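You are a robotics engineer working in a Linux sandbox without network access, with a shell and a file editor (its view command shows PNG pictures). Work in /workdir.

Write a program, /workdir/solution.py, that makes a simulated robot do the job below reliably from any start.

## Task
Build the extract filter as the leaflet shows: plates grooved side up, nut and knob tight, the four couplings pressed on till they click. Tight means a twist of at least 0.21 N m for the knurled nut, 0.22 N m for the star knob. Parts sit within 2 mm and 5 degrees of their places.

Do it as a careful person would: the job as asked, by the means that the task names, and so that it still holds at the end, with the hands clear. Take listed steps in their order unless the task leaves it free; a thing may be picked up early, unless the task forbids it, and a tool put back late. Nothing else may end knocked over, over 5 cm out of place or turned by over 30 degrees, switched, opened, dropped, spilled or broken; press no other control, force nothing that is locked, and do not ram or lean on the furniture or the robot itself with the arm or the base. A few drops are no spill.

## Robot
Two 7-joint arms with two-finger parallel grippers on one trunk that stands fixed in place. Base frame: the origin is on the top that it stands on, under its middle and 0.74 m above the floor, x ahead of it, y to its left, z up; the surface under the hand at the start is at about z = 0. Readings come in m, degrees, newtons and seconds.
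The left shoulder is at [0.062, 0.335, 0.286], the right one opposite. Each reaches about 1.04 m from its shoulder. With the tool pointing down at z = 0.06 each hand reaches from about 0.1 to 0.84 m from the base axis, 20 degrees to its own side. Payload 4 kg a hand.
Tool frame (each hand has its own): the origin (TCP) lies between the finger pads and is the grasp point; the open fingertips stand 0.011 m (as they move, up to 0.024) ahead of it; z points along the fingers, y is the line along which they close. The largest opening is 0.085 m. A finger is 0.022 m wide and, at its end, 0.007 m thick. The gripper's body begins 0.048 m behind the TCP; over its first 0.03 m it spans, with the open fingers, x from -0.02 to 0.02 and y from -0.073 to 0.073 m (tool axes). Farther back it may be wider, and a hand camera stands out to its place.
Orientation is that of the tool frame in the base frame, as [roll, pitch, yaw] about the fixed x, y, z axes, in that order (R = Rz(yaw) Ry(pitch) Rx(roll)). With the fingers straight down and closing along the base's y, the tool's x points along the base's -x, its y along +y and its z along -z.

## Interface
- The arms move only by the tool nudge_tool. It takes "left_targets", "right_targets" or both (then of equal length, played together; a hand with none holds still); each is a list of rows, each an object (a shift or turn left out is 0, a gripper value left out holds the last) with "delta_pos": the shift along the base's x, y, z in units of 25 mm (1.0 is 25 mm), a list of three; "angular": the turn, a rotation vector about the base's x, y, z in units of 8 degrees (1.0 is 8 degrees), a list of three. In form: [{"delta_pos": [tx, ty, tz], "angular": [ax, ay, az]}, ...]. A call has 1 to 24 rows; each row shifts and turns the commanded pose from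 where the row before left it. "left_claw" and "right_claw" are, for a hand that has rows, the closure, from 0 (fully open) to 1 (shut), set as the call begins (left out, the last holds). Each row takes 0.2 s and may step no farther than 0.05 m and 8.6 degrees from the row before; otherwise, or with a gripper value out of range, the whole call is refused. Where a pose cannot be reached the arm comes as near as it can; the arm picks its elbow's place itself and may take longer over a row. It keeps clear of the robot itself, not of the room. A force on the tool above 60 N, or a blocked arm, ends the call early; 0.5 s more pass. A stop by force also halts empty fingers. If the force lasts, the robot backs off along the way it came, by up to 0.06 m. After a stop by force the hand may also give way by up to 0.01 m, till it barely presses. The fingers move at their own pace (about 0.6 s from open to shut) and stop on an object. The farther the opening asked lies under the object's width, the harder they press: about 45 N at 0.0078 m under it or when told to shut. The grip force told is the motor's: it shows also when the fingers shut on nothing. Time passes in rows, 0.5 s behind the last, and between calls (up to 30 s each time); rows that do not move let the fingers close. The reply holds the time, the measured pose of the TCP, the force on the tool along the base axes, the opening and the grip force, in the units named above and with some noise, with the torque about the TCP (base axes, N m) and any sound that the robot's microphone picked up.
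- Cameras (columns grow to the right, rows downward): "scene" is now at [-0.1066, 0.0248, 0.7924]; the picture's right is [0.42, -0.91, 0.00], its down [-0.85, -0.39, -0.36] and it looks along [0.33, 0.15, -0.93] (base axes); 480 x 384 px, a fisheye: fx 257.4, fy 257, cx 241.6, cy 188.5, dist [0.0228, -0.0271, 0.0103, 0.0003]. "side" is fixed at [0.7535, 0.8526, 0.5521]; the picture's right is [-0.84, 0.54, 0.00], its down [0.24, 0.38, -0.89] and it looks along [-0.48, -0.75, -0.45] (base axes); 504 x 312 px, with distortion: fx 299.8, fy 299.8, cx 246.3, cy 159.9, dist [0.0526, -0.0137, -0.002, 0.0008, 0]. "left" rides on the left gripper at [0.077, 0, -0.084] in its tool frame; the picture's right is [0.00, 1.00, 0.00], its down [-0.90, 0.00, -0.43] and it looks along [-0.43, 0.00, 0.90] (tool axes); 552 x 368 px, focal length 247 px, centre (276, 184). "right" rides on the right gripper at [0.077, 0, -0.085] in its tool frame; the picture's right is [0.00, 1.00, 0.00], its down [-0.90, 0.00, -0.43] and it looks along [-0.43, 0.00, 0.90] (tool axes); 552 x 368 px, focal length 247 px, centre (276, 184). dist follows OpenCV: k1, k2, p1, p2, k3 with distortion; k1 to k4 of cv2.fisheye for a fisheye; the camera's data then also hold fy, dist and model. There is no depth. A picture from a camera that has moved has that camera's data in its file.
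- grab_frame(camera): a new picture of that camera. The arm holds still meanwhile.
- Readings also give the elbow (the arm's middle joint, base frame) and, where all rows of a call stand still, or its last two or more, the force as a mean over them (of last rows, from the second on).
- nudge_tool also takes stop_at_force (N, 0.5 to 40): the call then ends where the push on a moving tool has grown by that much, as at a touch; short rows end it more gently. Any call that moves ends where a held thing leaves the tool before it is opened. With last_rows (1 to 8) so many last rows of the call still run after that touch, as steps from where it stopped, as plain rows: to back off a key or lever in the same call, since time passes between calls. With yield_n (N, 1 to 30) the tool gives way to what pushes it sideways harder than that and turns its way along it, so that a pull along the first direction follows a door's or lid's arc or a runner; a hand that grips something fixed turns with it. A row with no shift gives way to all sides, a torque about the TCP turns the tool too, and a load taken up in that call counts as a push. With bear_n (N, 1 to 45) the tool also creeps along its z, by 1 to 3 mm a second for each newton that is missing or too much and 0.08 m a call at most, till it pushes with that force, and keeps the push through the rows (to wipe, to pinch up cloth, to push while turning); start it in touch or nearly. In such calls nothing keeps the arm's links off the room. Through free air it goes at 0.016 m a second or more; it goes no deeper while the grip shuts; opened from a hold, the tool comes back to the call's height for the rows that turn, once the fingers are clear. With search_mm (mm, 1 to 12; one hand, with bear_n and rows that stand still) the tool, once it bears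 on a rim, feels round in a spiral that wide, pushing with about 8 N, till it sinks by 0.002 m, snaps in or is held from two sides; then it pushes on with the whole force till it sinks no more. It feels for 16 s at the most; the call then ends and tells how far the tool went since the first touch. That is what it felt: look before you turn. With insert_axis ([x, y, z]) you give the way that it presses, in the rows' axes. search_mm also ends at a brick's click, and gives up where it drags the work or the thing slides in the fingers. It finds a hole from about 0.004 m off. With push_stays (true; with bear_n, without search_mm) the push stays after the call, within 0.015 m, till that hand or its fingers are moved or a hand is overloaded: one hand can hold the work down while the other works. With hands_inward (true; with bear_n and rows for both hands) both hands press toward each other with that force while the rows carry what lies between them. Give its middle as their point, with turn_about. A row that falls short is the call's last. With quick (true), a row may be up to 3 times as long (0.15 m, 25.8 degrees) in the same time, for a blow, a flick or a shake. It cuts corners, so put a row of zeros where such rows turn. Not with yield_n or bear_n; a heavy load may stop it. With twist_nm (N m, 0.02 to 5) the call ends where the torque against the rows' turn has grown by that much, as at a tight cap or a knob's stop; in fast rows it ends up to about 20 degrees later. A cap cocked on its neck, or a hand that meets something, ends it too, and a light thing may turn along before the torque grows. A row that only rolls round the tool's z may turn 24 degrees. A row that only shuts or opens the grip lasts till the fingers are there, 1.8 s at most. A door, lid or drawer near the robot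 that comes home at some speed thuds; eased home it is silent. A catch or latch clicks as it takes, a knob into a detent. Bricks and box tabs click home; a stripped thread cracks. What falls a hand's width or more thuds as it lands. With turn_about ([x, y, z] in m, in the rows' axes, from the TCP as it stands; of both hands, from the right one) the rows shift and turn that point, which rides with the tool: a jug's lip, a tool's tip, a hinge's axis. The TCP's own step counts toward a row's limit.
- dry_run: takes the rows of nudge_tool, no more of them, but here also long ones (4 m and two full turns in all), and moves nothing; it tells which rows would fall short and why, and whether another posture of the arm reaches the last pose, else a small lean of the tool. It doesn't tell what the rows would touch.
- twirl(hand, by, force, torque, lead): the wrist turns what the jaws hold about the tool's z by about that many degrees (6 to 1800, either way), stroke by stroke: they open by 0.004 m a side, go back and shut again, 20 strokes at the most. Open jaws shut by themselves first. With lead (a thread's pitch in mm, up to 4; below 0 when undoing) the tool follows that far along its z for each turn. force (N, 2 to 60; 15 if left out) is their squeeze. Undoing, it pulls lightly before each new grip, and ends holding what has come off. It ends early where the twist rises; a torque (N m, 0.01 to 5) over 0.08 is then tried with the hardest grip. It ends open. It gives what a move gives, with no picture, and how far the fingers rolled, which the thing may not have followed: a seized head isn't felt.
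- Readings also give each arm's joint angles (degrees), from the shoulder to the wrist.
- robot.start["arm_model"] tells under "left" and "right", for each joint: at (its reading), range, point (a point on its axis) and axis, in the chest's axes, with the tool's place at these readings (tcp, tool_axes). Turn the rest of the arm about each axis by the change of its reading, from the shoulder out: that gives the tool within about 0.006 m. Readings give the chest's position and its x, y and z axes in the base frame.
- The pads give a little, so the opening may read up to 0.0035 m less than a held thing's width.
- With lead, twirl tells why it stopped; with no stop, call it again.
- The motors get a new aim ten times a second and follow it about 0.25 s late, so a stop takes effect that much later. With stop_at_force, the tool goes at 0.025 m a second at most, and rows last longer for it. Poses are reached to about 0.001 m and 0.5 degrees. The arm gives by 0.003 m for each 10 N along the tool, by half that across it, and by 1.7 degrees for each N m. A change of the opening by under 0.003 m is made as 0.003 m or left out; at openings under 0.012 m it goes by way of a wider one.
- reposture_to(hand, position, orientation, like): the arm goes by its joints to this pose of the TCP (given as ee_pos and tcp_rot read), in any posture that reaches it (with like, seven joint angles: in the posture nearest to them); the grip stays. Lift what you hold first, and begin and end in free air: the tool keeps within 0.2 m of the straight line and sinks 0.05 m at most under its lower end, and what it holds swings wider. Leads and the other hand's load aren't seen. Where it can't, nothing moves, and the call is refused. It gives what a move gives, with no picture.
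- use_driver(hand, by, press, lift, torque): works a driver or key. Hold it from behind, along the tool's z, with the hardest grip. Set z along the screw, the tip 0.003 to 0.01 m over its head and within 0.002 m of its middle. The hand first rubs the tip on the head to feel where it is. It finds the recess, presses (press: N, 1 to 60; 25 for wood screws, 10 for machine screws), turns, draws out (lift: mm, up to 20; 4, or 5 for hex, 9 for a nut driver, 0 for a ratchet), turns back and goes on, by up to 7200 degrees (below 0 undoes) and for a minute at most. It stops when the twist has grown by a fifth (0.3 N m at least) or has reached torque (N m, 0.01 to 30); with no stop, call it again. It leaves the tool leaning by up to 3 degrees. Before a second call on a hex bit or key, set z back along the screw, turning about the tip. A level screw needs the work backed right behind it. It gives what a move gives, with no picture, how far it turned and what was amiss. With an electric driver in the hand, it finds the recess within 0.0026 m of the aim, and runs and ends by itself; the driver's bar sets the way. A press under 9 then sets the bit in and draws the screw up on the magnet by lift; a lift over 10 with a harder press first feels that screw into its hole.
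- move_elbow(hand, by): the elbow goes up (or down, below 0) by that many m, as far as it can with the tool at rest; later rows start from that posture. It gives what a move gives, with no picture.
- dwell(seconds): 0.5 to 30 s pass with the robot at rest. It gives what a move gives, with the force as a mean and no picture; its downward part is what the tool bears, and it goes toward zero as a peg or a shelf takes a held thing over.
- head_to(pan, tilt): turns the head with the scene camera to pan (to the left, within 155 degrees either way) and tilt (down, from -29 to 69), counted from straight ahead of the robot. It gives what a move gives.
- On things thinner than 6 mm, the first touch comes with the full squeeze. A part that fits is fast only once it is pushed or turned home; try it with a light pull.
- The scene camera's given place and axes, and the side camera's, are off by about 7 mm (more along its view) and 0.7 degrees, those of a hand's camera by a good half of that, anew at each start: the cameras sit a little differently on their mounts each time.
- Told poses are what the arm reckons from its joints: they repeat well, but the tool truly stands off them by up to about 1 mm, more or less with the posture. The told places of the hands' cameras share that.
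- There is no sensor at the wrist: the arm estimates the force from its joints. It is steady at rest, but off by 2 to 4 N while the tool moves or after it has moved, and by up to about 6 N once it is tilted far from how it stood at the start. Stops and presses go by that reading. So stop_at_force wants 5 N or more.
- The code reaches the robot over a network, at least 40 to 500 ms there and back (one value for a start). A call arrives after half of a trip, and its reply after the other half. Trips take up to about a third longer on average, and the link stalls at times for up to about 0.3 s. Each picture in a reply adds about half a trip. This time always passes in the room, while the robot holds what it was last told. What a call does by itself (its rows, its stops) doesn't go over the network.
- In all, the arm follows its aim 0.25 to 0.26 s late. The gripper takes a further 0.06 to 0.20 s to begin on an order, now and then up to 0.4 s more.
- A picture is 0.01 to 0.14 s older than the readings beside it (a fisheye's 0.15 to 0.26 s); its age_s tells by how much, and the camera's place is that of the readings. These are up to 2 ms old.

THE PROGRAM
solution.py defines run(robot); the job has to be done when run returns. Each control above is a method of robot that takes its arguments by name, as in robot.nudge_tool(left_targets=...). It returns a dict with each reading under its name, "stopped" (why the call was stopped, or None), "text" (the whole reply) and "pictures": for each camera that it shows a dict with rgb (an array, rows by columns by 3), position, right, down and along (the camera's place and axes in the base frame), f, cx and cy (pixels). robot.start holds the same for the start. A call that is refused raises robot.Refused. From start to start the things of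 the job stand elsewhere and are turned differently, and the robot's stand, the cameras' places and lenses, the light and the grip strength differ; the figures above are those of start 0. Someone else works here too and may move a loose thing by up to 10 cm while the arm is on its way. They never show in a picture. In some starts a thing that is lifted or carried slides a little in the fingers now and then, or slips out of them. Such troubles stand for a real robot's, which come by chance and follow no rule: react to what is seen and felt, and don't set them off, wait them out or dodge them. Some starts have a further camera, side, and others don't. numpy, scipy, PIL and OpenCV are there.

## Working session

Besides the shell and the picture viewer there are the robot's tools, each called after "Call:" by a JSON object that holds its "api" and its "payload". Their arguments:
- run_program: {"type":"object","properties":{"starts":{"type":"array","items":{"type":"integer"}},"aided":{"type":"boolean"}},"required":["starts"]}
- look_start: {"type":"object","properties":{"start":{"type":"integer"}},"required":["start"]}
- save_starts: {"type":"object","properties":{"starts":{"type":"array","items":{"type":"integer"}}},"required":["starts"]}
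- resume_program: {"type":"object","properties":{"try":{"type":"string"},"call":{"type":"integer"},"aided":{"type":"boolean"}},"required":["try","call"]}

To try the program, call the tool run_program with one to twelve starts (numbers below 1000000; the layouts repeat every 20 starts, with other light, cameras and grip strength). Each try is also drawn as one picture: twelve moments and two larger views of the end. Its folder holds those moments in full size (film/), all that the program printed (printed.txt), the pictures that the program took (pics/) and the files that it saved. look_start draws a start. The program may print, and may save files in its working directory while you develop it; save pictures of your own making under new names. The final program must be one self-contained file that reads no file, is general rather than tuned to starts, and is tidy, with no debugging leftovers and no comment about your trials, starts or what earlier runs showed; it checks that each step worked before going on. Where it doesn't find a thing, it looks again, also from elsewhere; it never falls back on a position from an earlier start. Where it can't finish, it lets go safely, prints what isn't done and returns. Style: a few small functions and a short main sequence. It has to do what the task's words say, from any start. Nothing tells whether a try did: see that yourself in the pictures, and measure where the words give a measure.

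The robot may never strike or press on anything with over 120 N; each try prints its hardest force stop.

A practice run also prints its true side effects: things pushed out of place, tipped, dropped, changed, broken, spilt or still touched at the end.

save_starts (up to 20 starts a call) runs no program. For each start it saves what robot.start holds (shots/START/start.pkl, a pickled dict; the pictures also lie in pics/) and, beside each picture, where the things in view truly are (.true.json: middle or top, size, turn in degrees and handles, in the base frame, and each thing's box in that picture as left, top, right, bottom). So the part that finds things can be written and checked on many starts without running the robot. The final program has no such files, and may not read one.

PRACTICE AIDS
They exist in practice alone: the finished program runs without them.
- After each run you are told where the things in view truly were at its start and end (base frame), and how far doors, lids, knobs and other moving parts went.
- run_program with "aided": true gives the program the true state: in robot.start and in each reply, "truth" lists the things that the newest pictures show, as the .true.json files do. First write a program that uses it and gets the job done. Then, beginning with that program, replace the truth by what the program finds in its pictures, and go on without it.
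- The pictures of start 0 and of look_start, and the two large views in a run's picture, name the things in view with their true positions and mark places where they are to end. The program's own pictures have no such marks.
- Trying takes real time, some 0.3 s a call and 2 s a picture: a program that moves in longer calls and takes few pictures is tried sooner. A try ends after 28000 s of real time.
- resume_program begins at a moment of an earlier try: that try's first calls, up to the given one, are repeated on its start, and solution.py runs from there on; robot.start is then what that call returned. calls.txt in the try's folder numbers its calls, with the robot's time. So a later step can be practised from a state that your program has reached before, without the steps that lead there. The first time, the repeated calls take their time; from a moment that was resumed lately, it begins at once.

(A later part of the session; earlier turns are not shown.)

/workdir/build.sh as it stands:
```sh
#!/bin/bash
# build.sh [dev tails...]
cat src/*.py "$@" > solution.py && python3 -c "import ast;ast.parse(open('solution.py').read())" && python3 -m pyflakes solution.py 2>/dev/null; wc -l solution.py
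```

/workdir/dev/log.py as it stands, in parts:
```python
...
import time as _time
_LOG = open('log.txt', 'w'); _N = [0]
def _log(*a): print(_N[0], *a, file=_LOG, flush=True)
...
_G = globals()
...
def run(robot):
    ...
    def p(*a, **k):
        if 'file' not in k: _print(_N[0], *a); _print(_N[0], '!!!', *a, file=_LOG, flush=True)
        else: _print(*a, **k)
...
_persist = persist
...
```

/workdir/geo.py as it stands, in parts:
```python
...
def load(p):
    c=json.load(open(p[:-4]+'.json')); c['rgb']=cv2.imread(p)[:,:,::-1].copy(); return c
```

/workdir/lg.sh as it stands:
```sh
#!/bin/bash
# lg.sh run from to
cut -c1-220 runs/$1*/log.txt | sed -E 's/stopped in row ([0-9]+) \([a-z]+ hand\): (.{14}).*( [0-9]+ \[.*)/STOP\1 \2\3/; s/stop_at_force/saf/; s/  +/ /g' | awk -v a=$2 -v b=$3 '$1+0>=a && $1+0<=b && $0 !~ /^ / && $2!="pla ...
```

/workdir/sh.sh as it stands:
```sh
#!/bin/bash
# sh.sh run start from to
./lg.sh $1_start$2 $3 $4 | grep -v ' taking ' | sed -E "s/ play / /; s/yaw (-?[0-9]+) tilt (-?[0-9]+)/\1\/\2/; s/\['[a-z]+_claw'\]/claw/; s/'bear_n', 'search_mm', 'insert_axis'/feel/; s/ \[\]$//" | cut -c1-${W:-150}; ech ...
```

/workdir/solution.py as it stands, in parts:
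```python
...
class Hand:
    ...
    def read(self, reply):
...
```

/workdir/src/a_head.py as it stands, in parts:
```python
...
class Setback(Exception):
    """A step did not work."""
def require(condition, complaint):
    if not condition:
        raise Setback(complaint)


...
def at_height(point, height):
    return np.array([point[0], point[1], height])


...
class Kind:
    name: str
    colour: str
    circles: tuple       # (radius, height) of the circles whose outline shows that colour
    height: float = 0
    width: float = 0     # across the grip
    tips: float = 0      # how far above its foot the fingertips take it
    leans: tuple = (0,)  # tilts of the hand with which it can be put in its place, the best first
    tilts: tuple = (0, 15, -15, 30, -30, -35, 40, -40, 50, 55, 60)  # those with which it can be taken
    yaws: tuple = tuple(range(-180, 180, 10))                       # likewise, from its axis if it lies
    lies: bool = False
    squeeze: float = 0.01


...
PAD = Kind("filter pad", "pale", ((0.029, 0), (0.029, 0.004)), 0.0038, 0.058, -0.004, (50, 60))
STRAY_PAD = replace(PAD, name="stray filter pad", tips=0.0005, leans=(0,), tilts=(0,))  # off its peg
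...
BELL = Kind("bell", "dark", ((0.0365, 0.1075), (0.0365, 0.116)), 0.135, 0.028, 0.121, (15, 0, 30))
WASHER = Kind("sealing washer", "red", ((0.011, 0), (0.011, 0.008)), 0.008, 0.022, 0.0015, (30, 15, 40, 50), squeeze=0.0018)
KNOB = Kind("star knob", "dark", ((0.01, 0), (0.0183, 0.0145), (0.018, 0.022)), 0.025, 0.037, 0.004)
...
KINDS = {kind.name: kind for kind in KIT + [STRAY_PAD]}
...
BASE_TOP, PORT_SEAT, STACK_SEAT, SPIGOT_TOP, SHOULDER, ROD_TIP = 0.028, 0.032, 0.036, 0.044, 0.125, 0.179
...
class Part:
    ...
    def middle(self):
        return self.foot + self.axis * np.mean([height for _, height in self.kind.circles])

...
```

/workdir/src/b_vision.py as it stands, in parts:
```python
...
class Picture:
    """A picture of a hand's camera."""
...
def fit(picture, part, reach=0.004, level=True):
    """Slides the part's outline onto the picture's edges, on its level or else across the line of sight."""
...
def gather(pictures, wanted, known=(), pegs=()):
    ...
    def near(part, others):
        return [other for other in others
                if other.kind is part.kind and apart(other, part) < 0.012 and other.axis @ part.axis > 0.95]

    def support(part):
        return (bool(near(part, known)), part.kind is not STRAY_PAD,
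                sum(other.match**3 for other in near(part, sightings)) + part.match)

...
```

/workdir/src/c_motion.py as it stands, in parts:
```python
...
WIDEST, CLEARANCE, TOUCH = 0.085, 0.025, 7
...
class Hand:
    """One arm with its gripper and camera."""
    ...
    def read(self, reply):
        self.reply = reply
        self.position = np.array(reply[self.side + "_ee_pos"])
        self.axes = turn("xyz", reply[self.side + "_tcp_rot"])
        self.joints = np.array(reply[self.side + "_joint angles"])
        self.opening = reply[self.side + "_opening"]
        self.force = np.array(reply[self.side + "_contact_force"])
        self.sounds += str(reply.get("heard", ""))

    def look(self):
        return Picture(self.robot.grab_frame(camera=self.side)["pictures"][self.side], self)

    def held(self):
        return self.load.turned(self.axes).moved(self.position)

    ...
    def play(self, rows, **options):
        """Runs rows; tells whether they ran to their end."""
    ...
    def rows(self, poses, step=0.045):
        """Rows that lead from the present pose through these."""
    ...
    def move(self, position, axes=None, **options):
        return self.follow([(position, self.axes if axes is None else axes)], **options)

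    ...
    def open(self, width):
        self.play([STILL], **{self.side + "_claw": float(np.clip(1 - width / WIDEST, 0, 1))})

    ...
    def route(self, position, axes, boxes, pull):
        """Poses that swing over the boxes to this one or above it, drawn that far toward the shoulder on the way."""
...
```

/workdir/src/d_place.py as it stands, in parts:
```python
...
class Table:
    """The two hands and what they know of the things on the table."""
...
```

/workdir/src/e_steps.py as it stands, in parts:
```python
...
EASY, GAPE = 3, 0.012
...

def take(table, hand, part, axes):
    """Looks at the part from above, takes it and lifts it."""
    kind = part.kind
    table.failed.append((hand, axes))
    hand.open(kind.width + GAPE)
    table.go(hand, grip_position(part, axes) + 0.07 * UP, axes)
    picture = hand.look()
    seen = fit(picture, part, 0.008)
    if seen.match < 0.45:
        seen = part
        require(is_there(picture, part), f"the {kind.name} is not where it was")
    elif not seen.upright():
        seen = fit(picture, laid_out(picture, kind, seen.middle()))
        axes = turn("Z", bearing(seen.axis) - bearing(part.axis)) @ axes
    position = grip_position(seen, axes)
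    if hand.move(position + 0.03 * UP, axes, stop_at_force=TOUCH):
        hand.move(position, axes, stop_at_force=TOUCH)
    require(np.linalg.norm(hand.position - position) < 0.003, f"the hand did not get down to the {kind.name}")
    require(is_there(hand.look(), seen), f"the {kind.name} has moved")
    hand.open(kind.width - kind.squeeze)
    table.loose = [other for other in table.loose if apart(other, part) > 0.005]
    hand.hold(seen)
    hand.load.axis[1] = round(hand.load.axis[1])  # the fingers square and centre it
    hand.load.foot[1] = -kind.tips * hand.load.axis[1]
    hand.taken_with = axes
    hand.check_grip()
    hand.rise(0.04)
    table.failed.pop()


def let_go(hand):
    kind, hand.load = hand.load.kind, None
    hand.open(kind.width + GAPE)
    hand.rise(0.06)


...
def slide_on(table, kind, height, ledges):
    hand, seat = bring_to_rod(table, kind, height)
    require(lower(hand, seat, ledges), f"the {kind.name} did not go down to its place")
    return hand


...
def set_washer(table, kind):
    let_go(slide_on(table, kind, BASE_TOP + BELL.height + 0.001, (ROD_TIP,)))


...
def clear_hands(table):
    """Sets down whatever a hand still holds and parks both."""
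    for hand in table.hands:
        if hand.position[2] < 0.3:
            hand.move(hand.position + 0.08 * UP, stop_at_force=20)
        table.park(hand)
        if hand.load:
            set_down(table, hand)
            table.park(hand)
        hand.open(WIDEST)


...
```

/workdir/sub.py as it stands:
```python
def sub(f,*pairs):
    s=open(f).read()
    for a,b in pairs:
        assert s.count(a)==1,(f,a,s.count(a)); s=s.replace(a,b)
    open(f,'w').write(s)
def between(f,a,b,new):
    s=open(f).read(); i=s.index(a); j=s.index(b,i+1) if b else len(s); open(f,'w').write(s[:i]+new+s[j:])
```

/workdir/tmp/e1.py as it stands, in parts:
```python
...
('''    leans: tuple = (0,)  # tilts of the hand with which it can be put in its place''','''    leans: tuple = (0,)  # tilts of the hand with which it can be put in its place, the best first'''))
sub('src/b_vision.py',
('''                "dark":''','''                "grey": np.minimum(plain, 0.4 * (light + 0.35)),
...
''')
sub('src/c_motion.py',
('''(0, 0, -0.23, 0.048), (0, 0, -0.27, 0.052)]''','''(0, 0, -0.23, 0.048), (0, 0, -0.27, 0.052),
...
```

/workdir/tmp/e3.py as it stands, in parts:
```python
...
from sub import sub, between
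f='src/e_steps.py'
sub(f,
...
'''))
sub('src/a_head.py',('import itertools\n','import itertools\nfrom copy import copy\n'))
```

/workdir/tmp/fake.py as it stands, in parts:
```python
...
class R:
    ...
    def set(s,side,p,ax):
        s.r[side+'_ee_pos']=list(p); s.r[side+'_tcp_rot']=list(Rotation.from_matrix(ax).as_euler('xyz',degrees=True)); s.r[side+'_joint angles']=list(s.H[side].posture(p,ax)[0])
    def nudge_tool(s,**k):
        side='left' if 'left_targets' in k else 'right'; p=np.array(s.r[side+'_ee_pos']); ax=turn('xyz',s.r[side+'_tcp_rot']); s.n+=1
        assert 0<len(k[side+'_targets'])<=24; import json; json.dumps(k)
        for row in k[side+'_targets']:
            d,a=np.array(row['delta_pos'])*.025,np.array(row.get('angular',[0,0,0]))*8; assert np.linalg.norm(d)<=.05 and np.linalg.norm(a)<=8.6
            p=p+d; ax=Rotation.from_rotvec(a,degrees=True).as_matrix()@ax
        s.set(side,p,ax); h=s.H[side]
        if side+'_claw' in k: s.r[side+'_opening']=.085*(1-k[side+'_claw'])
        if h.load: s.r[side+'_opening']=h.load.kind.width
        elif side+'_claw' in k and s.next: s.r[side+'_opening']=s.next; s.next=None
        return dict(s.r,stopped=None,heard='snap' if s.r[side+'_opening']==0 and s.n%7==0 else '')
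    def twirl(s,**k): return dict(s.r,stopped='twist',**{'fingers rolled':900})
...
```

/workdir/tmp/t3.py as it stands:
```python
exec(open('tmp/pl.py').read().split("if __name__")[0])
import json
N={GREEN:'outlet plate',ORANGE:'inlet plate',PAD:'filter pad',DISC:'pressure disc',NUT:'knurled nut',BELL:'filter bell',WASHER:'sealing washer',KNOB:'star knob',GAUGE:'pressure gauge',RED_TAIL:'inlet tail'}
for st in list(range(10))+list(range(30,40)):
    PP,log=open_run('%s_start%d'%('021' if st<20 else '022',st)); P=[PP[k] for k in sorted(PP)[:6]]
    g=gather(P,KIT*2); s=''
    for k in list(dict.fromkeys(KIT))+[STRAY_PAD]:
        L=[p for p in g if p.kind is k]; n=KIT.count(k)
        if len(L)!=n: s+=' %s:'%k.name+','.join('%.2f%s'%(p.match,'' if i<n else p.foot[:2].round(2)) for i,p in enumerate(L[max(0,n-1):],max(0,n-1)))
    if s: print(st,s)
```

Call:
{"api": "run_program", "payload": {"starts": [23,28,36,35,24]}}

```text
start 23: the program ran to its end; ended at 1623 s after 1244 calls; force stops 0; side effects: none; picture: runs/027_start23/film.png
truly, at the start (base frame, m): outlet plate middle [0.121, 0.217, 0.005], turned -8.0 degrees; filter pad middle [0.202, 0.556, 0.019], turned -93.0 degrees; inlet plate middle [0.118, 0.078, 0.005], turned -163.0 degrees; filter pad middle [0.196, 0.468, 0.019], turned -93.0 degrees; outlet plate middle [0.19, -0.318, 0.005], turned 42.0 degrees; filter pad middle [0.191, 0.38, 0.019], turned -93.0 degrees; inlet plate middle [0.009, -0.094, 0.005], turned -82.0 degrees; filter pad middle [0.279, 0.507, 0.019], turned -93.0 degrees; outlet plate middle [0.376, -0.004, 0.005], turned 70.0 degrees; filter pad middle [0.273, 0.419, 0.019], turned -93.0 degrees; pressure disc middle [0.273, -0.216, 0.005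], turned -128.0 degrees; filter bell middle [0.333, -0.313, 0.068], turned 92.0 degrees; sealing washer middle [0.301, -0.059, 0.004], turned 64.0 degrees; knurled nut middle [0.343, 0.118, 0.007], turned 2.0 degrees; star knob middle [0.227, -0.084, 0.013], turned 34.0 degrees; inlet tail middle [0.016, 0.447, 0.011], turned -51.0 degrees
truly, at the end (base frame, m): outlet plate middle [0.121, 0.217, 0.005], turned -8.0 degrees; filter pad middle [0.202, 0.556, 0.019], turned -93.0 degrees; inlet plate middle [0.118, 0.078, 0.005], turned -163.0 degrees; filter pad middle [0.196, 0.468, 0.019], turned -93.0 degrees; outlet plate middle [0.19, -0.318, 0.005], turned 42.0 degrees; filter pad middle [0.191, 0.38, 0.019], turned -93.0 degrees; inlet plate middle [0.009, -0.094, 0.005], turned -82.0 degrees; filter pad middle [0.279, 0.507, 0.019], turned -93.0 degrees; outlet plate middle [0.376, -0.004, 0.005], turned 70.0 degrees; filter pad middle [0.273, 0.419, 0.019], turned -93.0 degrees; pressure disc middle [0.273, -0.216, 0.005], turned -128.0 degrees; filter bell middle [0.333, -0.313, 0.068], turned 92.0 degrees; sealing washer middle [0.302, -0.059, 0.004], turned 62.0 degrees; knurled nut middle [0.343, 0.118, 0.007], turned 2.0 degrees; star knob middle [0.227, -0.084, 0.013], turned 34.0 degrees; inlet tail middle [0.016, 0.447, 0.011], turned -51.0 degrees

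start 28: the program ran to its end; ended at 1581 s after 1239 calls; force stops 0; side effects: none; picture: runs/027_start28/film.png
truly, at the start (base frame, m): outlet plate middle [0.454, -0.5, 0.005], turned -71.0 degrees; filter pad middle [0.221, 0.439, 0.019], turned -88.0 degrees; inlet plate middle [0.163, -0.265, 0.005], turned -151.0 degrees; filter pad middle [0.224, 0.351, 0.019], turned -88.0 degrees; outlet plate middle [0.2, -0.007, 0.005], turned 89.0 degrees; filter pad middle [0.227, 0.263, 0.019], turned -88.0 degrees; inlet plate middle [0.346, -0.482, 0.005], turned -59.0 degrees; filter pad middle [0.302, 0.398, 0.019], turned -88.0 degrees; outlet plate middle [0.357, -0.281, 0.005], turned -46.0 degrees; filter pad middle [0.306, 0.31, 0.019], turned -88.0 degrees; pressure disc middle [0.5, -0.372, 0.005], turned 119.0 degrees; filter bell middle [0.406, 0.015, 0.068], turned -179.0 degrees; sealing washer middle [0.318, -0.369, 0.004], turned 175.0 degrees; knurled nut middle [0.242, -0.306, 0.007], turned -173.0 degrees; star knob middle [0.234, -0.409, 0.013], turned 136.0 degrees; inlet tail middle [0.158, 0.07, 0.011], turned -152.0 degrees
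truly, at the end (base frame, m): outlet plate middle [0.454, -0.5, 0.005], turned -71.0 degrees; filter pad middle [0.221, 0.439, 0.019], turned -88.0 degrees; inlet plate middle [0.163, -0.265, 0.005], turned -151.0 degrees; filter pad middle [0.224, 0.351, 0.019], turned -88.0 degrees; outlet plate middle [0.2, -0.007, 0.005], turned 89.0 degrees; filter pad middle [0.227, 0.263, 0.019], turned -88.0 degrees; inlet plate middle [0.346, -0.482, 0.005], turned -59.0 degrees; filter pad middle [0.302, 0.398, 0.019], turned -88.0 degrees; outlet plate middle [0.357, -0.281, 0.005], turned -46.0 degrees; filter pad middle [0.306, 0.31, 0.019], turned -88.0 degrees; pressure disc middle [0.5, -0.372, 0.005], turned 119.0 degrees; filter bell middle [0.406, 0.015, 0.068], turned -179.0 degrees; sealing washer middle [0.317, -0.369, 0.004], turned 164.0 degrees; knurled nut middle [0.242, -0.306, 0.007], turned -173.0 degrees; star knob middle [0.234, -0.409, 0.013], turned 136.0 degrees; inlet tail middle [0.158, 0.07, 0.011], turned -152.0 degrees

start 36: the program ran to its end; ended at 1507 s after 1238 calls; force stops 0; side effects: none; picture: runs/027_start36/film.png
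truly, at the start (base frame, m): outlet plate middle [0.112, 0.127, 0.005], turned 3.0 degrees; filter pad middle [0.222, 0.544, 0.019], turned -103.0 degrees; inlet plate middle [0.263, -0.213, 0.005], turned -23.0 degrees; filter pad middle [0.203, 0.458, 0.019], turned -103.0 degrees; outlet plate middle [0.611, -0.2, 0.005], turned -82.0 degrees; filter pad middle [0.184, 0.372, 0.019], turned -103.0 degrees; inlet plate middle [0.42, -0.395, 0.005], turned 143.0 degrees; filter pad middle [0.291, 0.483, 0.019], turned -103.0 degrees; outlet plate middle [0.503, -0.169, 0.005], turned 84.0 degrees; filter pad middle [0.271, 0.398, 0.019], turned -103.0 degrees; pressure disc middle [0.405, -0.277, 0.005], turned 178.0 degrees; filter bell middle [0.406, 0.082, 0.068], turned -12.0 degrees; sealing washer middle [0.256, -0.375, 0.004], turned 90.0 degrees; knurled nut middle [0.212, -0.066, 0.007], turned -72.0 degrees; star knob middle [0.37, -0.162, 0.013], turned 36.0 degrees; inlet tail middle [0.218, 0.179, 0.011], turned -14.0 degrees
truly, at the end (base frame, m): outlet plate middle [0.112, 0.127, 0.005], turned 3.0 degrees; filter pad middle [0.222, 0.544, 0.019], turned -103.0 degrees; inlet plate middle [0.263, -0.213, 0.005], turned -23.0 degrees; filter pad middle [0.203, 0.458, 0.019], turned -103.0 degrees; outlet plate middle [0.611, -0.2, 0.005], turned -82.0 degrees; filter pad middle [0.184, 0.372, 0.019], turned -103.0 degrees; inlet plate middle [0.42, -0.395, 0.005], turned 143.0 degrees; filter pad middle [0.291, 0.483, 0.019], turned -103.0 degrees; outlet plate middle [0.503, -0.169, 0.005], turned 84.0 degrees; filter pad middle [0.271, 0.398, 0.019], turned -103.0 degrees; pressure disc middle [0.405, -0.277, 0.005], turned 178.0 degrees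; filter bell middle [0.406, 0.082, 0.068], turned -12.0 degrees; sealing washer middle [0.256, -0.373, 0.004], turned 82.0 degrees; knurled nut middle [0.212, -0.066, 0.007], turned -72.0 degrees; star knob middle [0.37, -0.162, 0.013], turned 36.0 degrees; inlet tail middle [0.218, 0.179, 0.011], turned -14.0 degrees

start 35: the program ran to its end; ended at 1794 s after 1249 calls; force stops 0; side effects: none; picture: runs/027_start35/film.png
truly, at the start (base frame, m): outlet plate middle [0.222, -0.502, 0.005], turned -160.0 degrees; filter pad middle [0.33, 0.325, 0.019], turned -106.0 degrees; inlet plate middle [0.276, -0.322, 0.005], turned -170.0 degrees; filter pad middle [0.306, 0.24, 0.019], turned -106.0 degrees; outlet plate middle [0.57, -0.399, 0.005], turned 56.0 degrees; filter pad middle [0.281, 0.156, 0.019], turned -106.0 degrees; inlet plate middle [0.47, -0.531, 0.005], turned 76.0 degrees; filter pad middle [0.395, 0.26, 0.019], turned -106.0 degrees; outlet plate middle [0.131, -0.192, 0.005], turned 8.0 degrees; filter pad middle [0.37, 0.176, 0.019], turned -106.0 degrees; pressure disc middle [0.41, -0.423, 0.005], turned -63.0 degrees; filter bell middle [0.39, -0.291, 0.068], turned -115.0 degrees; sealing washer middle [0.192, -0.299, 0.004], turned -41.0 degrees; knurled nut middle [0.274, -0.406, 0.007], turned 108.0 degrees; star knob middle [0.255, -0.591, 0.013], turned -172.0 degrees; inlet tail middle [0.356, -0.097, 0.011], turned -64.0 degrees
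truly, at the end (base frame, m): outlet plate middle [0.222, -0.502, 0.005], turned -160.0 degrees; filter pad middle [0.33, 0.325, 0.019], turned -106.0 degrees; inlet plate middle [0.276, -0.322, 0.005], turned -170.0 degrees; filter pad middle [0.306, 0.24, 0.019], turned -106.0 degrees; outlet plate middle [0.57, -0.399, 0.005], turned 56.0 degrees; filter pad middle [0.281, 0.156, 0.019], turned -106.0 degrees; inlet plate middle [0.47, -0.531, 0.005], turned 76.0 degrees; filter pad middle [0.395, 0.26, 0.019], turned -106.0 degrees; outlet plate middle [0.131, -0.192, 0.005], turned 8.0 degrees; filter pad middle [0.37, 0.176, 0.019], turned -106.0 degrees; pressure disc middle [0.41, -0.423, 0.005], turned -63.0 degrees; filter bell middle [0.39, -0.291, 0.068], turned -115.0 degrees; sealing washer middle [0.193, -0.299, 0.004], turned -53.0 degrees; knurled nut middle [0.274, -0.406, 0.007], turned 108.0 degrees; star knob middle [0.255, -0.591, 0.013], turned -172.0 degrees; inlet tail middle [0.356, -0.097, 0.011], turned -64.0 degrees

start 24: the program ran to its end; ended at 135 s after 57 calls; force stops 0; side effects: none; picture: runs/027_start24/film.png
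truly, at the start (base frame, m): outlet plate middle [0.201, 0.095, 0.005], turned -82.0 degrees; filter pad middle [0.309, 0.559, 0.019], turned -97.0 degrees; inlet plate middle [0.39, 0.065, 0.005], turned -127.0 degrees; filter pad middle [0.299, 0.471, 0.019], turned -97.0 degrees; outlet plate middle [0.117, 0.039, 0.005], turned 75.0 degrees; filter pad middle [0.289, 0.384, 0.019], turned -97.0 degrees; inlet plate middle [0.294, -0.085, 0.005], turned -85.0 degrees; filter pad middle [0.383, 0.506, 0.019], turned -97.0 degrees; outlet plate middle [0.391, -0.073, 0.005], turned -8.0 degrees; filter pad middle [0.373, 0.419, 0.019], turned -97.0 degrees; pressure disc middle [0.078, -0.164, 0.005], turned -136.0 degrees; filter bell middle [0.574, -0.292, 0.068], turned 62.0 degrees; sealing washer middle [0.365, -0.424, 0.004], turned 130.0 degrees; knurled nut middle [0.39, -0.182, 0.007], turned 117.0 degrees; star knob middle [0.461, -0.219, 0.013], turned 92.0 degrees; inlet tail middle [0.12, 0.245, 0.011], turned 177.0 degrees
truly, at the end (base frame, m): outlet plate middle [0.201, 0.095, 0.005], turned -82.0 degrees; filter pad middle [0.309, 0.559, 0.019], turned -97.0 degrees; inlet plate middle [0.39, 0.065, 0.005], turned -127.0 degrees; filter pad middle [0.299, 0.471, 0.019], turned -97.0 degrees; outlet plate middle [0.117, 0.039, 0.005], turned 75.0 degrees; filter pad middle [0.289, 0.384, 0.019], turned -97.0 degrees; inlet plate middle [0.294, -0.085, 0.005], turned -85.0 degrees; filter pad middle [0.383, 0.506, 0.019], turned -97.0 degrees; outlet plate middle [0.391, -0.073, 0.005], turned -8.0 degrees; filter pad middle [0.373, 0.419, 0.019], turned -97.0 degrees; pressure disc middle [0.078, -0.164, 0.005], turned -136.0 degrees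; filter bell middle [0.574, -0.292, 0.068], turned 62.0 degrees; sealing washer middle [0.365, -0.424, 0.004], turned 130.0 degrees; knurled nut middle [0.39, -0.182, 0.007], turned 117.0 degrees; star knob middle [0.461, -0.219, 0.013], turned 92.0 degrees; inlet tail middle [0.12, 0.245, 0.011], turned 177.0 degrees
```

```bash
cd /workdir; python3 - <<'E'
import glob,collections,numpy as np
S=collections.defaultdict(list)
for f in sorted(glob.glob('runs/027_start*/**/washer.txt',recursive=True)):
    for l in open(f):
        w=l.split()
        if w[0] in 'ABCDE':
            S[w[0]].append([float(x) for x in w[1:5]])
            if float(w[2])>10 or 'STOP' in l: print(f[9:16],l.strip())
        else: print(f[9:16],l.strip())
for c in sorted(S):
    a=np.array(S[c]); print(c,len(a),'force pct',np.percentile(a[:,1],[0,10,50,90]),np.percentile(a[:,3],[0,10,50,90]),collections.Counter(a[:,0].round(1)).most_common(6))
E
```

```text
start23 ease 21.04749719393422
start23 B 21.3 2 21.3 4 STOP - 85
start23 A 21.6 3 21.3 4 STOP - 358
start23 E 20.0 0 21.3 5 - STOP 396
start23 B 18.5 38 19.5 0 - STOP 508
start23 C 22.9 0 21.3 4 STOP - 659
start23 E 18.5 38 20.3 0 - STOP 772
start23 A 19.5 35 22.9 0 - STOP 781
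start23 B 21.3 2 21.3 2 STOP - 790
start23 A 21.3 3 21.3 3 STOP - 828
start23 A 22.9 0 21.3 5 STOP - 875
start23 A 19.5 34 20.0 0 - STOP 922
start23 B 21.3 3 21.3 4 STOP - 1072
start23 A 18.5 34 20.0 0 - STOP 1110
start23 C 19.5 32 20.0 0 - STOP 1129
start23 A 21.3 2 21.3 4 STOP - 1157
start24 ease -6.287796130966844
start28 ease 16.15859998918846
start28 B 19.4 48 20.1 0 - STOP 127
start28 B 21.3 6 21.3 5 STOP - 174
start28 A 22.8 0 21.3 5 STOP - 212
start28 C 21.7 4 21.3 4 STOP - 231
start28 E 19.4 48 20.1 0 - STOP 250
start28 B 21.3 1 21.7 4 STOP - 268
start28 E 19.8 44 20.1 0 - STOP 297
start28 A 21.3 5 21.3 6 STOP - 447
start28 A 21.7 4 21.3 4 STOP - 494
start28 C 22.8 0 21.3 6 STOP - 560
start28 C 19.4 45 22.8 0 - STOP 654
start28 E 21.3 6 21.3 5 STOP - 720
start28 B 19.4 41 20.1 0 - STOP 973
start28 C 19.4 43 20.1 0 - STOP 1030
start28 B 19.8 39 19.8 0 - STOP 1114
start28 A 22.8 0 21.3 5 STOP - 1199
start28 C 21.7 4 21.7 5 STOP - 1218
start35 ease 17.6500036372492
start35 B 22.8 0 21.3 6 STOP - 137
start35 C 22.8 0 21.3 6 STOP - 194
start35 A 22.8 0 21.3 5 STOP - 316
start35 B 18.4 37 20.1 0 - STOP 372
start35 B 18.4 37 19.6 0 - STOP 654
start36 ease 16.167773618441473
start36 B 21.3 5 21.3 5 STOP - 79
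start36 B 22.8 0 21.3 5 STOP - 126
start36 A 20.4 25 20.1 0 - STOP 258
start36 C 21.3 5 21.3 4 STOP - 277
start36 A 18.9 36 20.1 0 - STOP 305
start36 A 21.6 2 18.9 34 STOP - 352
start36 E 18.9 39 22.4 2 - STOP 437
start36 A 22.8 0 21.3 4 STOP - 493
start36 C 21.6 3 21.3 4 STOP - 512
start36 A 19.6 34 20.1 0 - STOP 634
start36 B 19.2 40 20.1 0 - STOP 643
start36 E 21.3 5 21.3 4 STOP - 672
start36 A 20.7 20 20.1 0 - STOP 775
start36 C 20.7 9 20.4 0 - STOP 841
start36 A 21.6 4 21.3 4 STOP - 869
start36 E 18.9 0 21.3 4 - STOP 907
start36 A 20.1 32 20.4 0 - STOP 916
start36 D 23.6 0 21.6 4 - STOP 992
A 100 force pct [0. 0. 4. 6.] [0. 0. 4. 5.] [(np.float64(21.3), 53), (np.float64(20.7), 15), (np.float64(20.9), 6), (np.float64(20.8), 5), (np.float64(22.8), 4), (np.float64(19.5), 3)]
B 100 force pct [0. 1. 4. 6.] [0. 0. 4. 5.] [(np.float64(21.3), 52), (np.float64(20.7), 16), (np.float64(20.9), 10), (np.float64(20.8), 7), (np.float64(20.0), 2), (np.float64(19.4), 2)]
C 100 force pct [0. 1. 4. 5.] [0. 1. 4. 5.] [(np.float64(21.3), 55), (np.float64(20.7), 16), (np.float64(20.9), 9), (np.float64(20.8), 6), (np.float64(20.0), 3), (np.float64(21.7), 2)]
D 100 force pct [0. 0. 2. 3.] [0. 0. 2. 3.] [(np.float64(21.3), 42), (np.float64(21.6), 29), (np.float64(21.7), 12), (np.float64(20.8), 6), (np.float64(20.7), 6), (np.float64(20.9), 4)]
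E 100 force pct [0. 1. 4. 5.] [0. 2. 3. 5.] [(np.float64(21.3), 57), (np.float64(20.7), 14), (np.float64(20.8), 9), (np.float64(20.9), 8), (np.float64(20.0), 4), (np.float64(20.3), 2)]
```

```bash
cd /workdir; python3 - <<'E'
from sub import *
sub('src/b_vision.py',('''(bool(near(part, known)), part.kind is not STRAY_PAD,''','''(bool(near(part, known)), part.kind is PAD, part.kind is not STRAY_PAD,'''))
sub('src/a_head.py',('''    squeeze: float = 0.01\n''','''    soft: bool = False\n'''),('squeeze=0.0018','soft=True'))
sub('src/c_motion.py',('''        self.force = np.array''','''        self.squeeze = reply[self.side + "_finger_force"]
        self.force = np.array'''))
sub('src/e_steps.py',('''def take(table, hand, part, axes):''','''def grip(hand, kind):
    """Closes the fingers on a part; on a soft one only as far as it takes to feel it."""
    for overlap in (0.0012, 0.0018, 0.0024) if kind.soft else (0.01,):
        hand.open(kind.width - overlap)
        if 1 < hand.squeeze < (10 if kind.soft else np.inf) and not hand.reply["stopped"]:
            return
        hand.open(kind.width + GAPE)
    raise Setback(f"the fingers got no hold on the {kind.name}")


def take(table, hand, part, axes):'''),
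('''    hand.open(kind.width - kind.squeeze)
''','''    grip(hand, kind)
'''),
('''    let_go(slide_on(table, kind, BASE_TOP + BELL.height + 0.001, (ROD_TIP,)))
''','''    height = BASE_TOP + BELL.height
    hand = slide_on(table, kind, height + 0.001, (ROD_TIP,))
    let_go(hand)
    require(fit(hand.look(), Part(kind, at_height(hand.rod, height)), 0.008).match > 0.3, "the washer is not on the bell")
'''),
('''        if hand.position[2] < 0.3:
            hand.move(''','''        if not hand.load:
            hand.open(hand.opening + GAPE)
        if hand.position[2] < 0.3:
            hand.move('''))
E
./build.sh; python3 tmp/t3.py; cat tmp/pl.py | head -30
```

```text
1066 solution.py
0  star knob:1.00,0.62[0.32 0.24] drain cap:1.00,0.62[0.57 0.32]
1  knurled nut:1.00,0.88[0.4  0.53] drain cap:1.00,0.69[0.56 0.19]
2  drain cap:1.00,0.60[ 0.34 -0.09]
3  knurled nut:1.00,0.77[0.47 0.49] drain cap:1.00,0.67[ 0.53 -0.46]
4  knurled nut:1.00,0.85[0.54 0.61]
5  gauge:1.00,0.71[ 0.42 -0.56] drain cap:1.00,0.58[-0.01 -0.6 ]
6  knurled nut:1.00,0.92[0.46 0.43] gauge:1.00,0.52[ 0.47 -0.59] drain cap:1.00,0.62[ 0.34 -0.09]
7  drain cap:1.00,0.71[ 0.58 -0.6 ]
8  drain cap:1.00,0.96[ 0.58 -0.6 ] stray filter pad:0.58[ 0.46 -0.62]
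31  knurled nut:1.00,0.85[0.36 0.54] gauge:1.00,0.59[ 0.17 -0.56] drain cap:1.00,0.79[ 0.58 -0.6 ] stray filter pad:0.62[ 0.47 -0.62]
32  drain cap:1.00,0.69[ 0.58 -0.7 ]
33  knurled nut:1.00,0.77[-0.04  0.56]
34  pressure disc:1.00,0.54[ 0.44 -0.66] knurled nut:1.00,0.58[0.3  0.06] drain cap:1.00,0.73[ 0.53 -0.65]
35  drain cap:1.00,0.54[ 0.35 -0.22]
36  drain cap:1.00,0.58[0.32 0.24]
37  knurled nut:1.00,0.88[0.3  0.42]
38  knurled nut:1.00,0.83[0.5  0.44] drain cap:1.00,0.79[ 0.53 -0.55] stray filter pad:0.52[ 0.13 -0.57]
39  gauge:1.00,0.71[ 0.42 -0.57] stray filter pad:0.71[ 0.47 -0.62]
exec(open('tmp/rp.py').read())
import time
def yt(ax): return '%d/%d' % (round(bearing(ax[:, 1]) - 90), round(np.degrees(np.arctan2(ax[2, 0], -ax[2, 2]))))
def table_of(st,run='021'):
    class R: start=pickle.load(open('shots/%d/start.pkl'%(st%20),'rb'))
    t=Table(R); PP,log=open_run('%s_start%d'%(run,st)); P=[PP[k] for k in sorted(PP)[:6]]
    t.rod,t.along=find_base(P); t.take_stock(P)
    for h in t.hands: h.rod_axes=placing(t,h,Part(GREEN,at_height(t.rod,STACK_SEAT)),50)[1]
    return t,P
if __name__=='__main__':
  for st in map(int,sys.argv[2:]):
    t,P=table_of(st,sys.argv[1]); t0=time.time()
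    F=np.array(t.furniture); print(st,'rod',t.rod[:2],round(bearing(t.along),1),'edge-rod %.3f'%(F[0,1]+.5-t.rod[1]),'leaflet',F[2,:2]-.08*F[2,2:4],round(bearing(F[2,2:4])),len(t.loose),'disc %.2f cap %.2f'%tuple([p.match for p in t.loose if p.kind is k][0] for k in (DISC,CAP)))
    z=.036; out=[]
    for k in KIT:
        seat=at_height(t.rod+PORTS.get(k,0)*t.along,{NUT:.122,BELL:.028,WASHER:.163,KNOB:.177}.get(k,.032 if k in PORTS else z)); z+=k.height
        pl={(h,l):placing(t,h,Part(k,seat),l) for h in t.hands for l in k.leans}
        parts=[p for p in t.loose if p.kind is k]
        d=taking(t,parts,lambda h,l:min(pl.get((h,l),(0,))[0],12 if l==k.leans[0] or k.lies else 7))
        s=k.name.split()[-1][:4]+':'
        if np.isfinite(d[0]): s+='%s%d(%s)'%(d[1].side[0],d[0],yt(d[3]))
        if d[0]<EASY:
            d=taking(t,parts,lambda h,l:30); s+='**%s%d(%s)@%s'%(d[1].side[0],d[0],yt(d[3]),d[2].foot[:2].round(2))
        if '**' in s or d[0]<7: out.append(s)
        t.loose.remove(d[2])
        if k is BELL: t.fixed += [box(t.rod, 0.15, .037), box(t.rod, 0.2, 0.02)]
        if k in PORTS:
            t.fixed.append(part_box(Part(k,seat))); top=Part(FINGERTIPS,seat+k.height*UP)
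            e,ax=max((placing(t, d[1], top, lean) for lean in (0, 15, -15, 30)), key=lambda way: min(way[0], 8))
            if k.lies: out.append('top %d %s'%(e,yt(ax)))
```

```bash
cd /workdir; cat slip.py; for r in 021 022 025; do echo RUN $r; python3 slip.py $r | cut -c1-170; done
```

```text
import sys,re,glob
for d in sorted(glob.glob('runs/%s_start*'%sys.argv[1])):
    L=open(d+'/log.txt').read().split('\n'); T={int(l.split()[0]):float(l.split()[1]) for l in open(d+'/calls.txt') if l[0].isdigit()}
    for i,l in enumerate(L):
        if 'not in the fingers' in l:
            n=int(l.split()[0]); j=max(k for k in range(i) if '_claw' in L[k]); out=[]
            for m in L[j:i]:
                g=re.match(r'(\d+) play (\w) ([\d.]+) \[(.*?)\] yaw (-?\d+) tilt (-?\d+).*op ([\d.]+) ([\d.]+)',m)
                if g: out.append('%s t%.0f z%.3f %s/%s op%.1f f%.0f'%(g[1],float(g[3]),float(g[4].split()[2]),g[5],g[6],1000*float(g[7]),float(g[8])))
            print(d[-7:],l.split('the ')[1][:12],n,'t%.0f'%T[n],'|',' | '.join(out[:1]+out[1:][-2:]))
RUN 021
_start2 filter pad i 360 t726 | 
_start2 filter pad i 412 t822 | 
_start6 star knob is 487 t1089 | 
_start6 star knob is 718 t1552 | 
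RUN 022
start30 red tail is  479 t1480 | 475 t1465 z0.026 -127/50 op21.9 f48 | 476 t1466 z0.066 -127/50 op21.9 f48 | 477 t1468 z0.125 -127/50 op21.9 f48
start38 drain cap is 723 t1644 | 685 t1576 z0.034 39/-40 op21.6 f40 | 720 t1609 z0.073 -268/-38 op21.6 f40 | 722 t1610 z0.073 -268/-38 op21.6 f40
start38 blue tail is 804 t1806 | 802 t1772 z0.029 -82/-40 op22.0 f38 | 803 t1773 z0.068 -82/-40 op19.6 f2
RUN 025
start23 sealing wash 409 t1072 | 409 t1062 z0.028 49/29 op22.9 f0
start30 filter pad i 262 t654 | 260 t650 z0.034 -209/50 op57.9 f44 | 261 t652 z0.074 -210/49 op57.9 f44
start30 filter pad i 344 t841 | 344 t841 z0.034 -209/50 op47.7 f0
start30 filter pad i 383 t937 | 383 t937 z0.035 -49/50 op48.3 f0
start30 filter pad i 423 t1037 | 423 t1037 z0.032 79/59 op48.3 f0
start30 filter pad i 463 t1141 | 463 t1141 z0.033 -209/59 op48.3 f0
start30 filter pad i 505 t1247 | 505 t1247 z0.034 80/50 op48.3 f0
start30 filter pad i 537 t1328 | 537 t1328 z0.035 -59/50 op48.3 f0
start32 filter pad i 394 t822 | 392 t806 z0.034 -20/50 op56.0 f48 | 393 t807 z0.074 -20/49 op56.0 f48
start32 filter pad i 426 t881 | 426 t870 z0.034 -10/49 op48.4 f1
start32 filter pad i 466 t961 | 466 t949 z0.034 -39/49 op48.1 f0
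start32 filter pad i 499 t1027 | 499 t1014 z0.035 0/49 op48.1 f1
start32 filter pad i 534 t1091 | 534 t1080 z0.034 -40/49 op48.1 f0
start32 filter pad i 566 t1155 | 566 t1145 z0.032 -79/59 op48.1 f0
start34 sealing wash 470 t1178 | 469 t1167 z0.028 39/29 op19.8 f44
start34 sealing wash 501 t1242 | 500 t1232 z0.028 10/29 op18.6 f44
start38 orange plate 256 t555 | 240 t514 z0.023 -249/49 op56.1 f44 | 254 t548 z0.144 19/50 op56.1 f42 | 255 t550 z0.107 19/50 op56.1 f42
start38 knurled nut  528 t1109 | 526 t1106 z0.027 -169/-40 op30.4 f36 | 527 t1107 z0.068 -169/-40 op30.4 f36
```

```bash
cd /workdir; for a in "022 30 476 481" "025 30 261 264" "025 32 393 396" "025 38 527 530" "021 2 358 362" "021 2 410 414"; do echo == $a; W=110 ./sh.sh $a | grep -v -e placing -e travel; done; python3 -c "
import json;d=json.load(open('shots/0/pics/000_scene.true.json')) if __import__('os').path.exists('shots/0/pics/000_scene.true.json') else None;print(str(d)[:700])"; ls shots/0 shots/0/pics
```

```text
== 022 30 476 481
476 l 1466.2 [0.4538 0.5716 0.0659] -127/50 F [1.5, -1.9, 1.8] op 0.0219 47.8 foot [0.471 0.5944 0.0509] 1
477 l 1468.4 [0.4529 0.5722 0.125 ] -127/50 F [2.8, -2.1, 2.0] op 0.0219 48.4 foot [0.4701 0.595 0.11 ] 2
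479 !!! Setback: the red tail is not in the fingers
480 l 1484.6 [0.1322 0.4383 0.2071] -211/-39 F [3.2, -2.0, -2.2] op 0.0105 0.1 2 ['saf']
481 l 1488.6 [0.3404 0.5604 0.4006] -269/11 F [-0.3, -1.3, -1.7] op 0.0105 0.1 15

== 025 30 261 264
261 l 652.0 [0.3076 0.4742 0.0736] -210/49 F [1.5, 0.2, 1.0] op 0.0579 43.7 foot [0.3143 0.4702 0.0563] 1
262 !!! Setback: the filter pad is not in the fingers
263 l 658.4 [0.3689 0.4709 0.1776] -218/50 F [1.8, 0.7, -0.6] op 0.0477 0.1 2 ['saf']
264 l 662.7 [0.3366 0.5544 0.3965] -269/12 F [-1.0, -2.1, -1.6] op 0.0477 0.1 16

== 025 32 393 396
393 r 806.7 [0.202 0.3083 0.0741] -20/49 F [0.0, -1.8, -1.5] op 0.056 47.8 foot [0.1952 0.3109 0.0572] 1
394 !!! Setback: the filter pad is not in the fingers
395 l 811.2 [0.3398 0.559 0.4002] 89/11 F [-1.3, 1.2, 1.9] op 0.0853 0.0 1 claw
396 r 815.0 [0.1529 0.1594 0.1771] -40/28 F [2.1, -2.0, -0.8] op 0.0481 0.0 2 ['saf']

== 025 38 527 530
527 r 1106.7 [ 0.1032 -0.4398 0.0675] -169/-40 F [1.8, 3.0, -2.4] op 0.0304 35.8 foot [ 0.0971 -0.4407 0.0403]
528 !!! Setback: the knurled nut is not in the fingers
529 l 1109.8 [0.3399 0.5604 0.3994] -269/12 F [-1.2, -0.3, 0.1] op 0.0851 0.0 1 claw
530 r 1113.7 [ 0.1196 -0.4362 0.2416] -169/-40 F [0.1, 1.3, -0.5] op 0.0216 0.0 2 ['saf']

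== 021 2 358 362
358 l 723.7 [0.2956 0.0118 0.2566] -122/48 F [1.4, 0.7, 2.0] op 0.0472 foot [0.2974 0.0206 0.2331] STOP24 the 
359 l 724.8 [0.286 0.0013 0.2579] -120/49 F [1.1, 1.1, 1.0] op 0.0468 foot [0.2904 0.0091 0.2344] 2
360 l 726.5 [0.2858 0.0018 0.223 ] -120/50 F [1.9, 1.1, 0.7] op 0.0472 foot [0.2905 0.0097 0.1996] 1
360 !!! Setback: the filter pad is not in the fingers
361 l 730.4 [0.2858 0.0016 0.3028] -120/50 F [1.5, 2.6, 0.5] op 0.0472 2 ['saf']

== 021 2 410 414
410 l 819.8 [0.4437 0.2882 0.0227] 59/49 F [0.9, 1.4, 0.0] op 0.0764 1 ['saf']
411 fit take filter pad [0.4403 0.2811 0. ] shift mm [-0.2 -0.2 0. ] match 1.00
412 l 821.5 [0.4454 0.2888 0.0257] 59/49 F [2.0, 1.3, 4.5] op 0.0484 1 claw
412 !!! Setback: the filter pad is not in the fingers
413 l 825.4 [0.4446 0.2884 0.1031] 60/49 F [1.1, 1.2, -1.0] op 0.0484 2 ['saf']
414 l 829.5 [0.3389 0.5602 0.4007] -269/12 F [1.3, 1.7, 0.2] op 0.0484 16

{'time_s': 0.0, 'things': [{'name': 'outlet plate', 'centre': [0.262, -0.102, 0.005], 'size': [0.058, 0.058, 0.01], 'yaw': 9.0, 'tilt': 0, 'foot_top_z': [0.0, 0.01], 'box': [313, 187, 331, 204]}, {'name': 'filter pad', 'centre': [0.226, 0.486, 0.019], 'size': [0.058, 0.058, 0.004], 'yaw': -95.0, 'tilt': 0, 'foot_top_z': [0.017, 0.021], 'box': [161, 132, 173, 143]}, {'name': 'inlet plate', 'centre': [0.018, -0.226, 0.005], 'size': [0.058, 0.058, 0.01], 'yaw': 73.0, 'tilt': 0, 'foot_top_z': [0.0, 0.01], 'box': [321, 268, 341, 287]}, {'name': 'filter pad', 'centre': [0.218, 0.398, 0.019], 'size': [0.058, 0.058, 0.004], 'yaw': -95.0, 'tilt': 0, 'foot_top_z': [0.017, 0.021], 'box': [176, 141, 192
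shots/0:
pics
start.pkl

shots/0/pics:
000_left.json
000_left.png
000_left.true.json
000_right.json
000_right.png
000_right.true.json
000_scene.json
000_scene.png
000_scene.true.json
000_side.json
000_side.png
000_side.true.json
```

```bash
cd /workdir; cat > dev/drop.py <<'E'


_STEP = [None]; _DONE = set(); _TRUTH = {}; _rng = np.random.default_rng(5); _D = open('drops.txt', 'w')
def _d(*a): print(_N[0], *a, file=_D, flush=True)
_travel = Hand.travel
def _dtravel(self, position, axes, boxes):
    if self.load and _STEP[0] is not None and _STEP[0] not in _DONE and self.load.kind.name in _KINDS:
        _DONE.add(_STEP[0]); rows = self.rows(self.route(position, axes, boxes, 0)); kind = self.load.kind
        k = int(_rng.integers(0, max(1, min(24, int(len(rows) * .7) - 3))))
        if k: self.play(rows[:k])
        h = self.held().foot; self.load = None
        self.play(rows[k:k + 3], **{self.side + '_claw': 1 - (kind.width + .006) / WIDEST})
        self.open(kind.width - .01); _d('DROP', kind.name, h.round(3)); _TRUTH['wait'] = kind.name
        raise Setback('test drop ' + kind.name)
    return _travel(self, position, axes, boxes)
Hand.travel = _dtravel
_KINDS = set(KINDS) - {STRAY_PAD.name}
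_persist2 = persist
def persist(table, step, *a):
    _STEP[0] = len(table.to_do) if a else None
    if not _DONE: _G['_rng'] = np.random.default_rng(int(abs(table.hands[0].position[0]) * 1e4) + (int(table.rod[0] * 1e5) if table.rod is not None else 0))
    n = _N[0]; ok = _persist(table, step, *a)
    if a: _d('STEP', a[0].name, 'ok' if ok else 'FAILED', 'calls', _N[0] - n)
    return ok or bool(a)
def _look(self):
    r = self.robot.grab_frame(camera=self.side)
    t = r.get('truth') or []
    if isinstance(t, dict): t = t.get('things', sum((v if isinstance(v, list) else [] for v in t.values()), []))
    for th in t: _TRUTH.setdefault('now', {})[(th.get('name'), tuple(th.get('centre', ())))] = th
    return Picture(r['pictures'][self.side], self)
Hand.look = _look
_survey = Table.survey
def _dsurvey(self):
    _TRUTH['now'] = {}; _survey(self); now = _TRUTH['now']; old = _TRUTH.setdefault('old', set())
    for key, th in now.items():
        if all(k[0] != key[0] or np.linalg.norm(np.subtract(k[1], key[1])) > .004 for k in old) and np.linalg.norm(np.subtract(key[1], self.rod)[:2]) > .003:
            near = [p for p in self.loose if np.linalg.norm((p.middle() - key[1])[:2]) < .03]
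            _d('  MOVED', key[0], key[1], 'tilt', th.get('tilt'), th.get('foot_top_z'), '=>', [(p.kind.name, round(1000 * np.linalg.norm((p.middle() - key[1])[:2])), round(p.match, 2)) for p in near])
    old |= set(now)
Table.survey = _dsurvey
_gb = Table.get_bearings
def _dgb(self):
    _gb(self); _TRUTH['old'] = set(_TRUTH.get('now', {}))
Table.get_bearings = _dgb
E
./build.sh dev/log.py; sed -i 's/s.r\[side+._opening.\]=s.next; s.next=None/&/' tmp/fake.py; python3 - <<'E'
from sub import *
sub('tmp/fake.py',("        return dict(s.r,stopped=None,heard=","        s.r[side+'_finger_force']=5\n        return dict(s.r,stopped=None,heard="))
E
python3 tmp/fake.py 30; ./build.sh dev/log.py dev/drop.py
```

```text
1126 solution.py
30 ok 403 calls 0 log errors
1170 solution.py
```

```bash
cd /workdir; python3 - <<'E'
from sub import *
between('dev/drop.py',"    t = r.get('truth') or []","    return Picture(","""    def walk(t):
        if isinstance(t, dict):
            if 'name' in t and 'centre' in t: _TRUTH.setdefault('now', {})[(t['name'], tuple(t['centre']))] = t
            else: walk(list(t.values()))
        elif isinstance(t, (list, tuple)):
            for x in t: walk(x)
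    walk(r.get('truth'))
""")
sub('dev/drop.py',("            _d('  MOVED', key[0]","            _d('  MOVED', key[0]"))
# keep printed output small
s=open('dev/log.py').read().replace("_print(_N[0], *a); _print(","(_QUIET and a[0] == 'Setback:') or _print(_N[0], *a); _print(").replace("_N = [0]","_N = [0]; _QUIET = False")
open('dev/log.py','w').write(s)
open('dev/drop.py','a').write("_QUIET = True\n")
E
./build.sh dev/log.py; python3 tmp/fake.py 30; ./build.sh dev/log.py dev/drop.py; cd tmp; python3 -c "exec(open('../solution.py').read())"
```

```text
1126 solution.py
30 ok 403 calls 0 log errors
1175 solution.py
```

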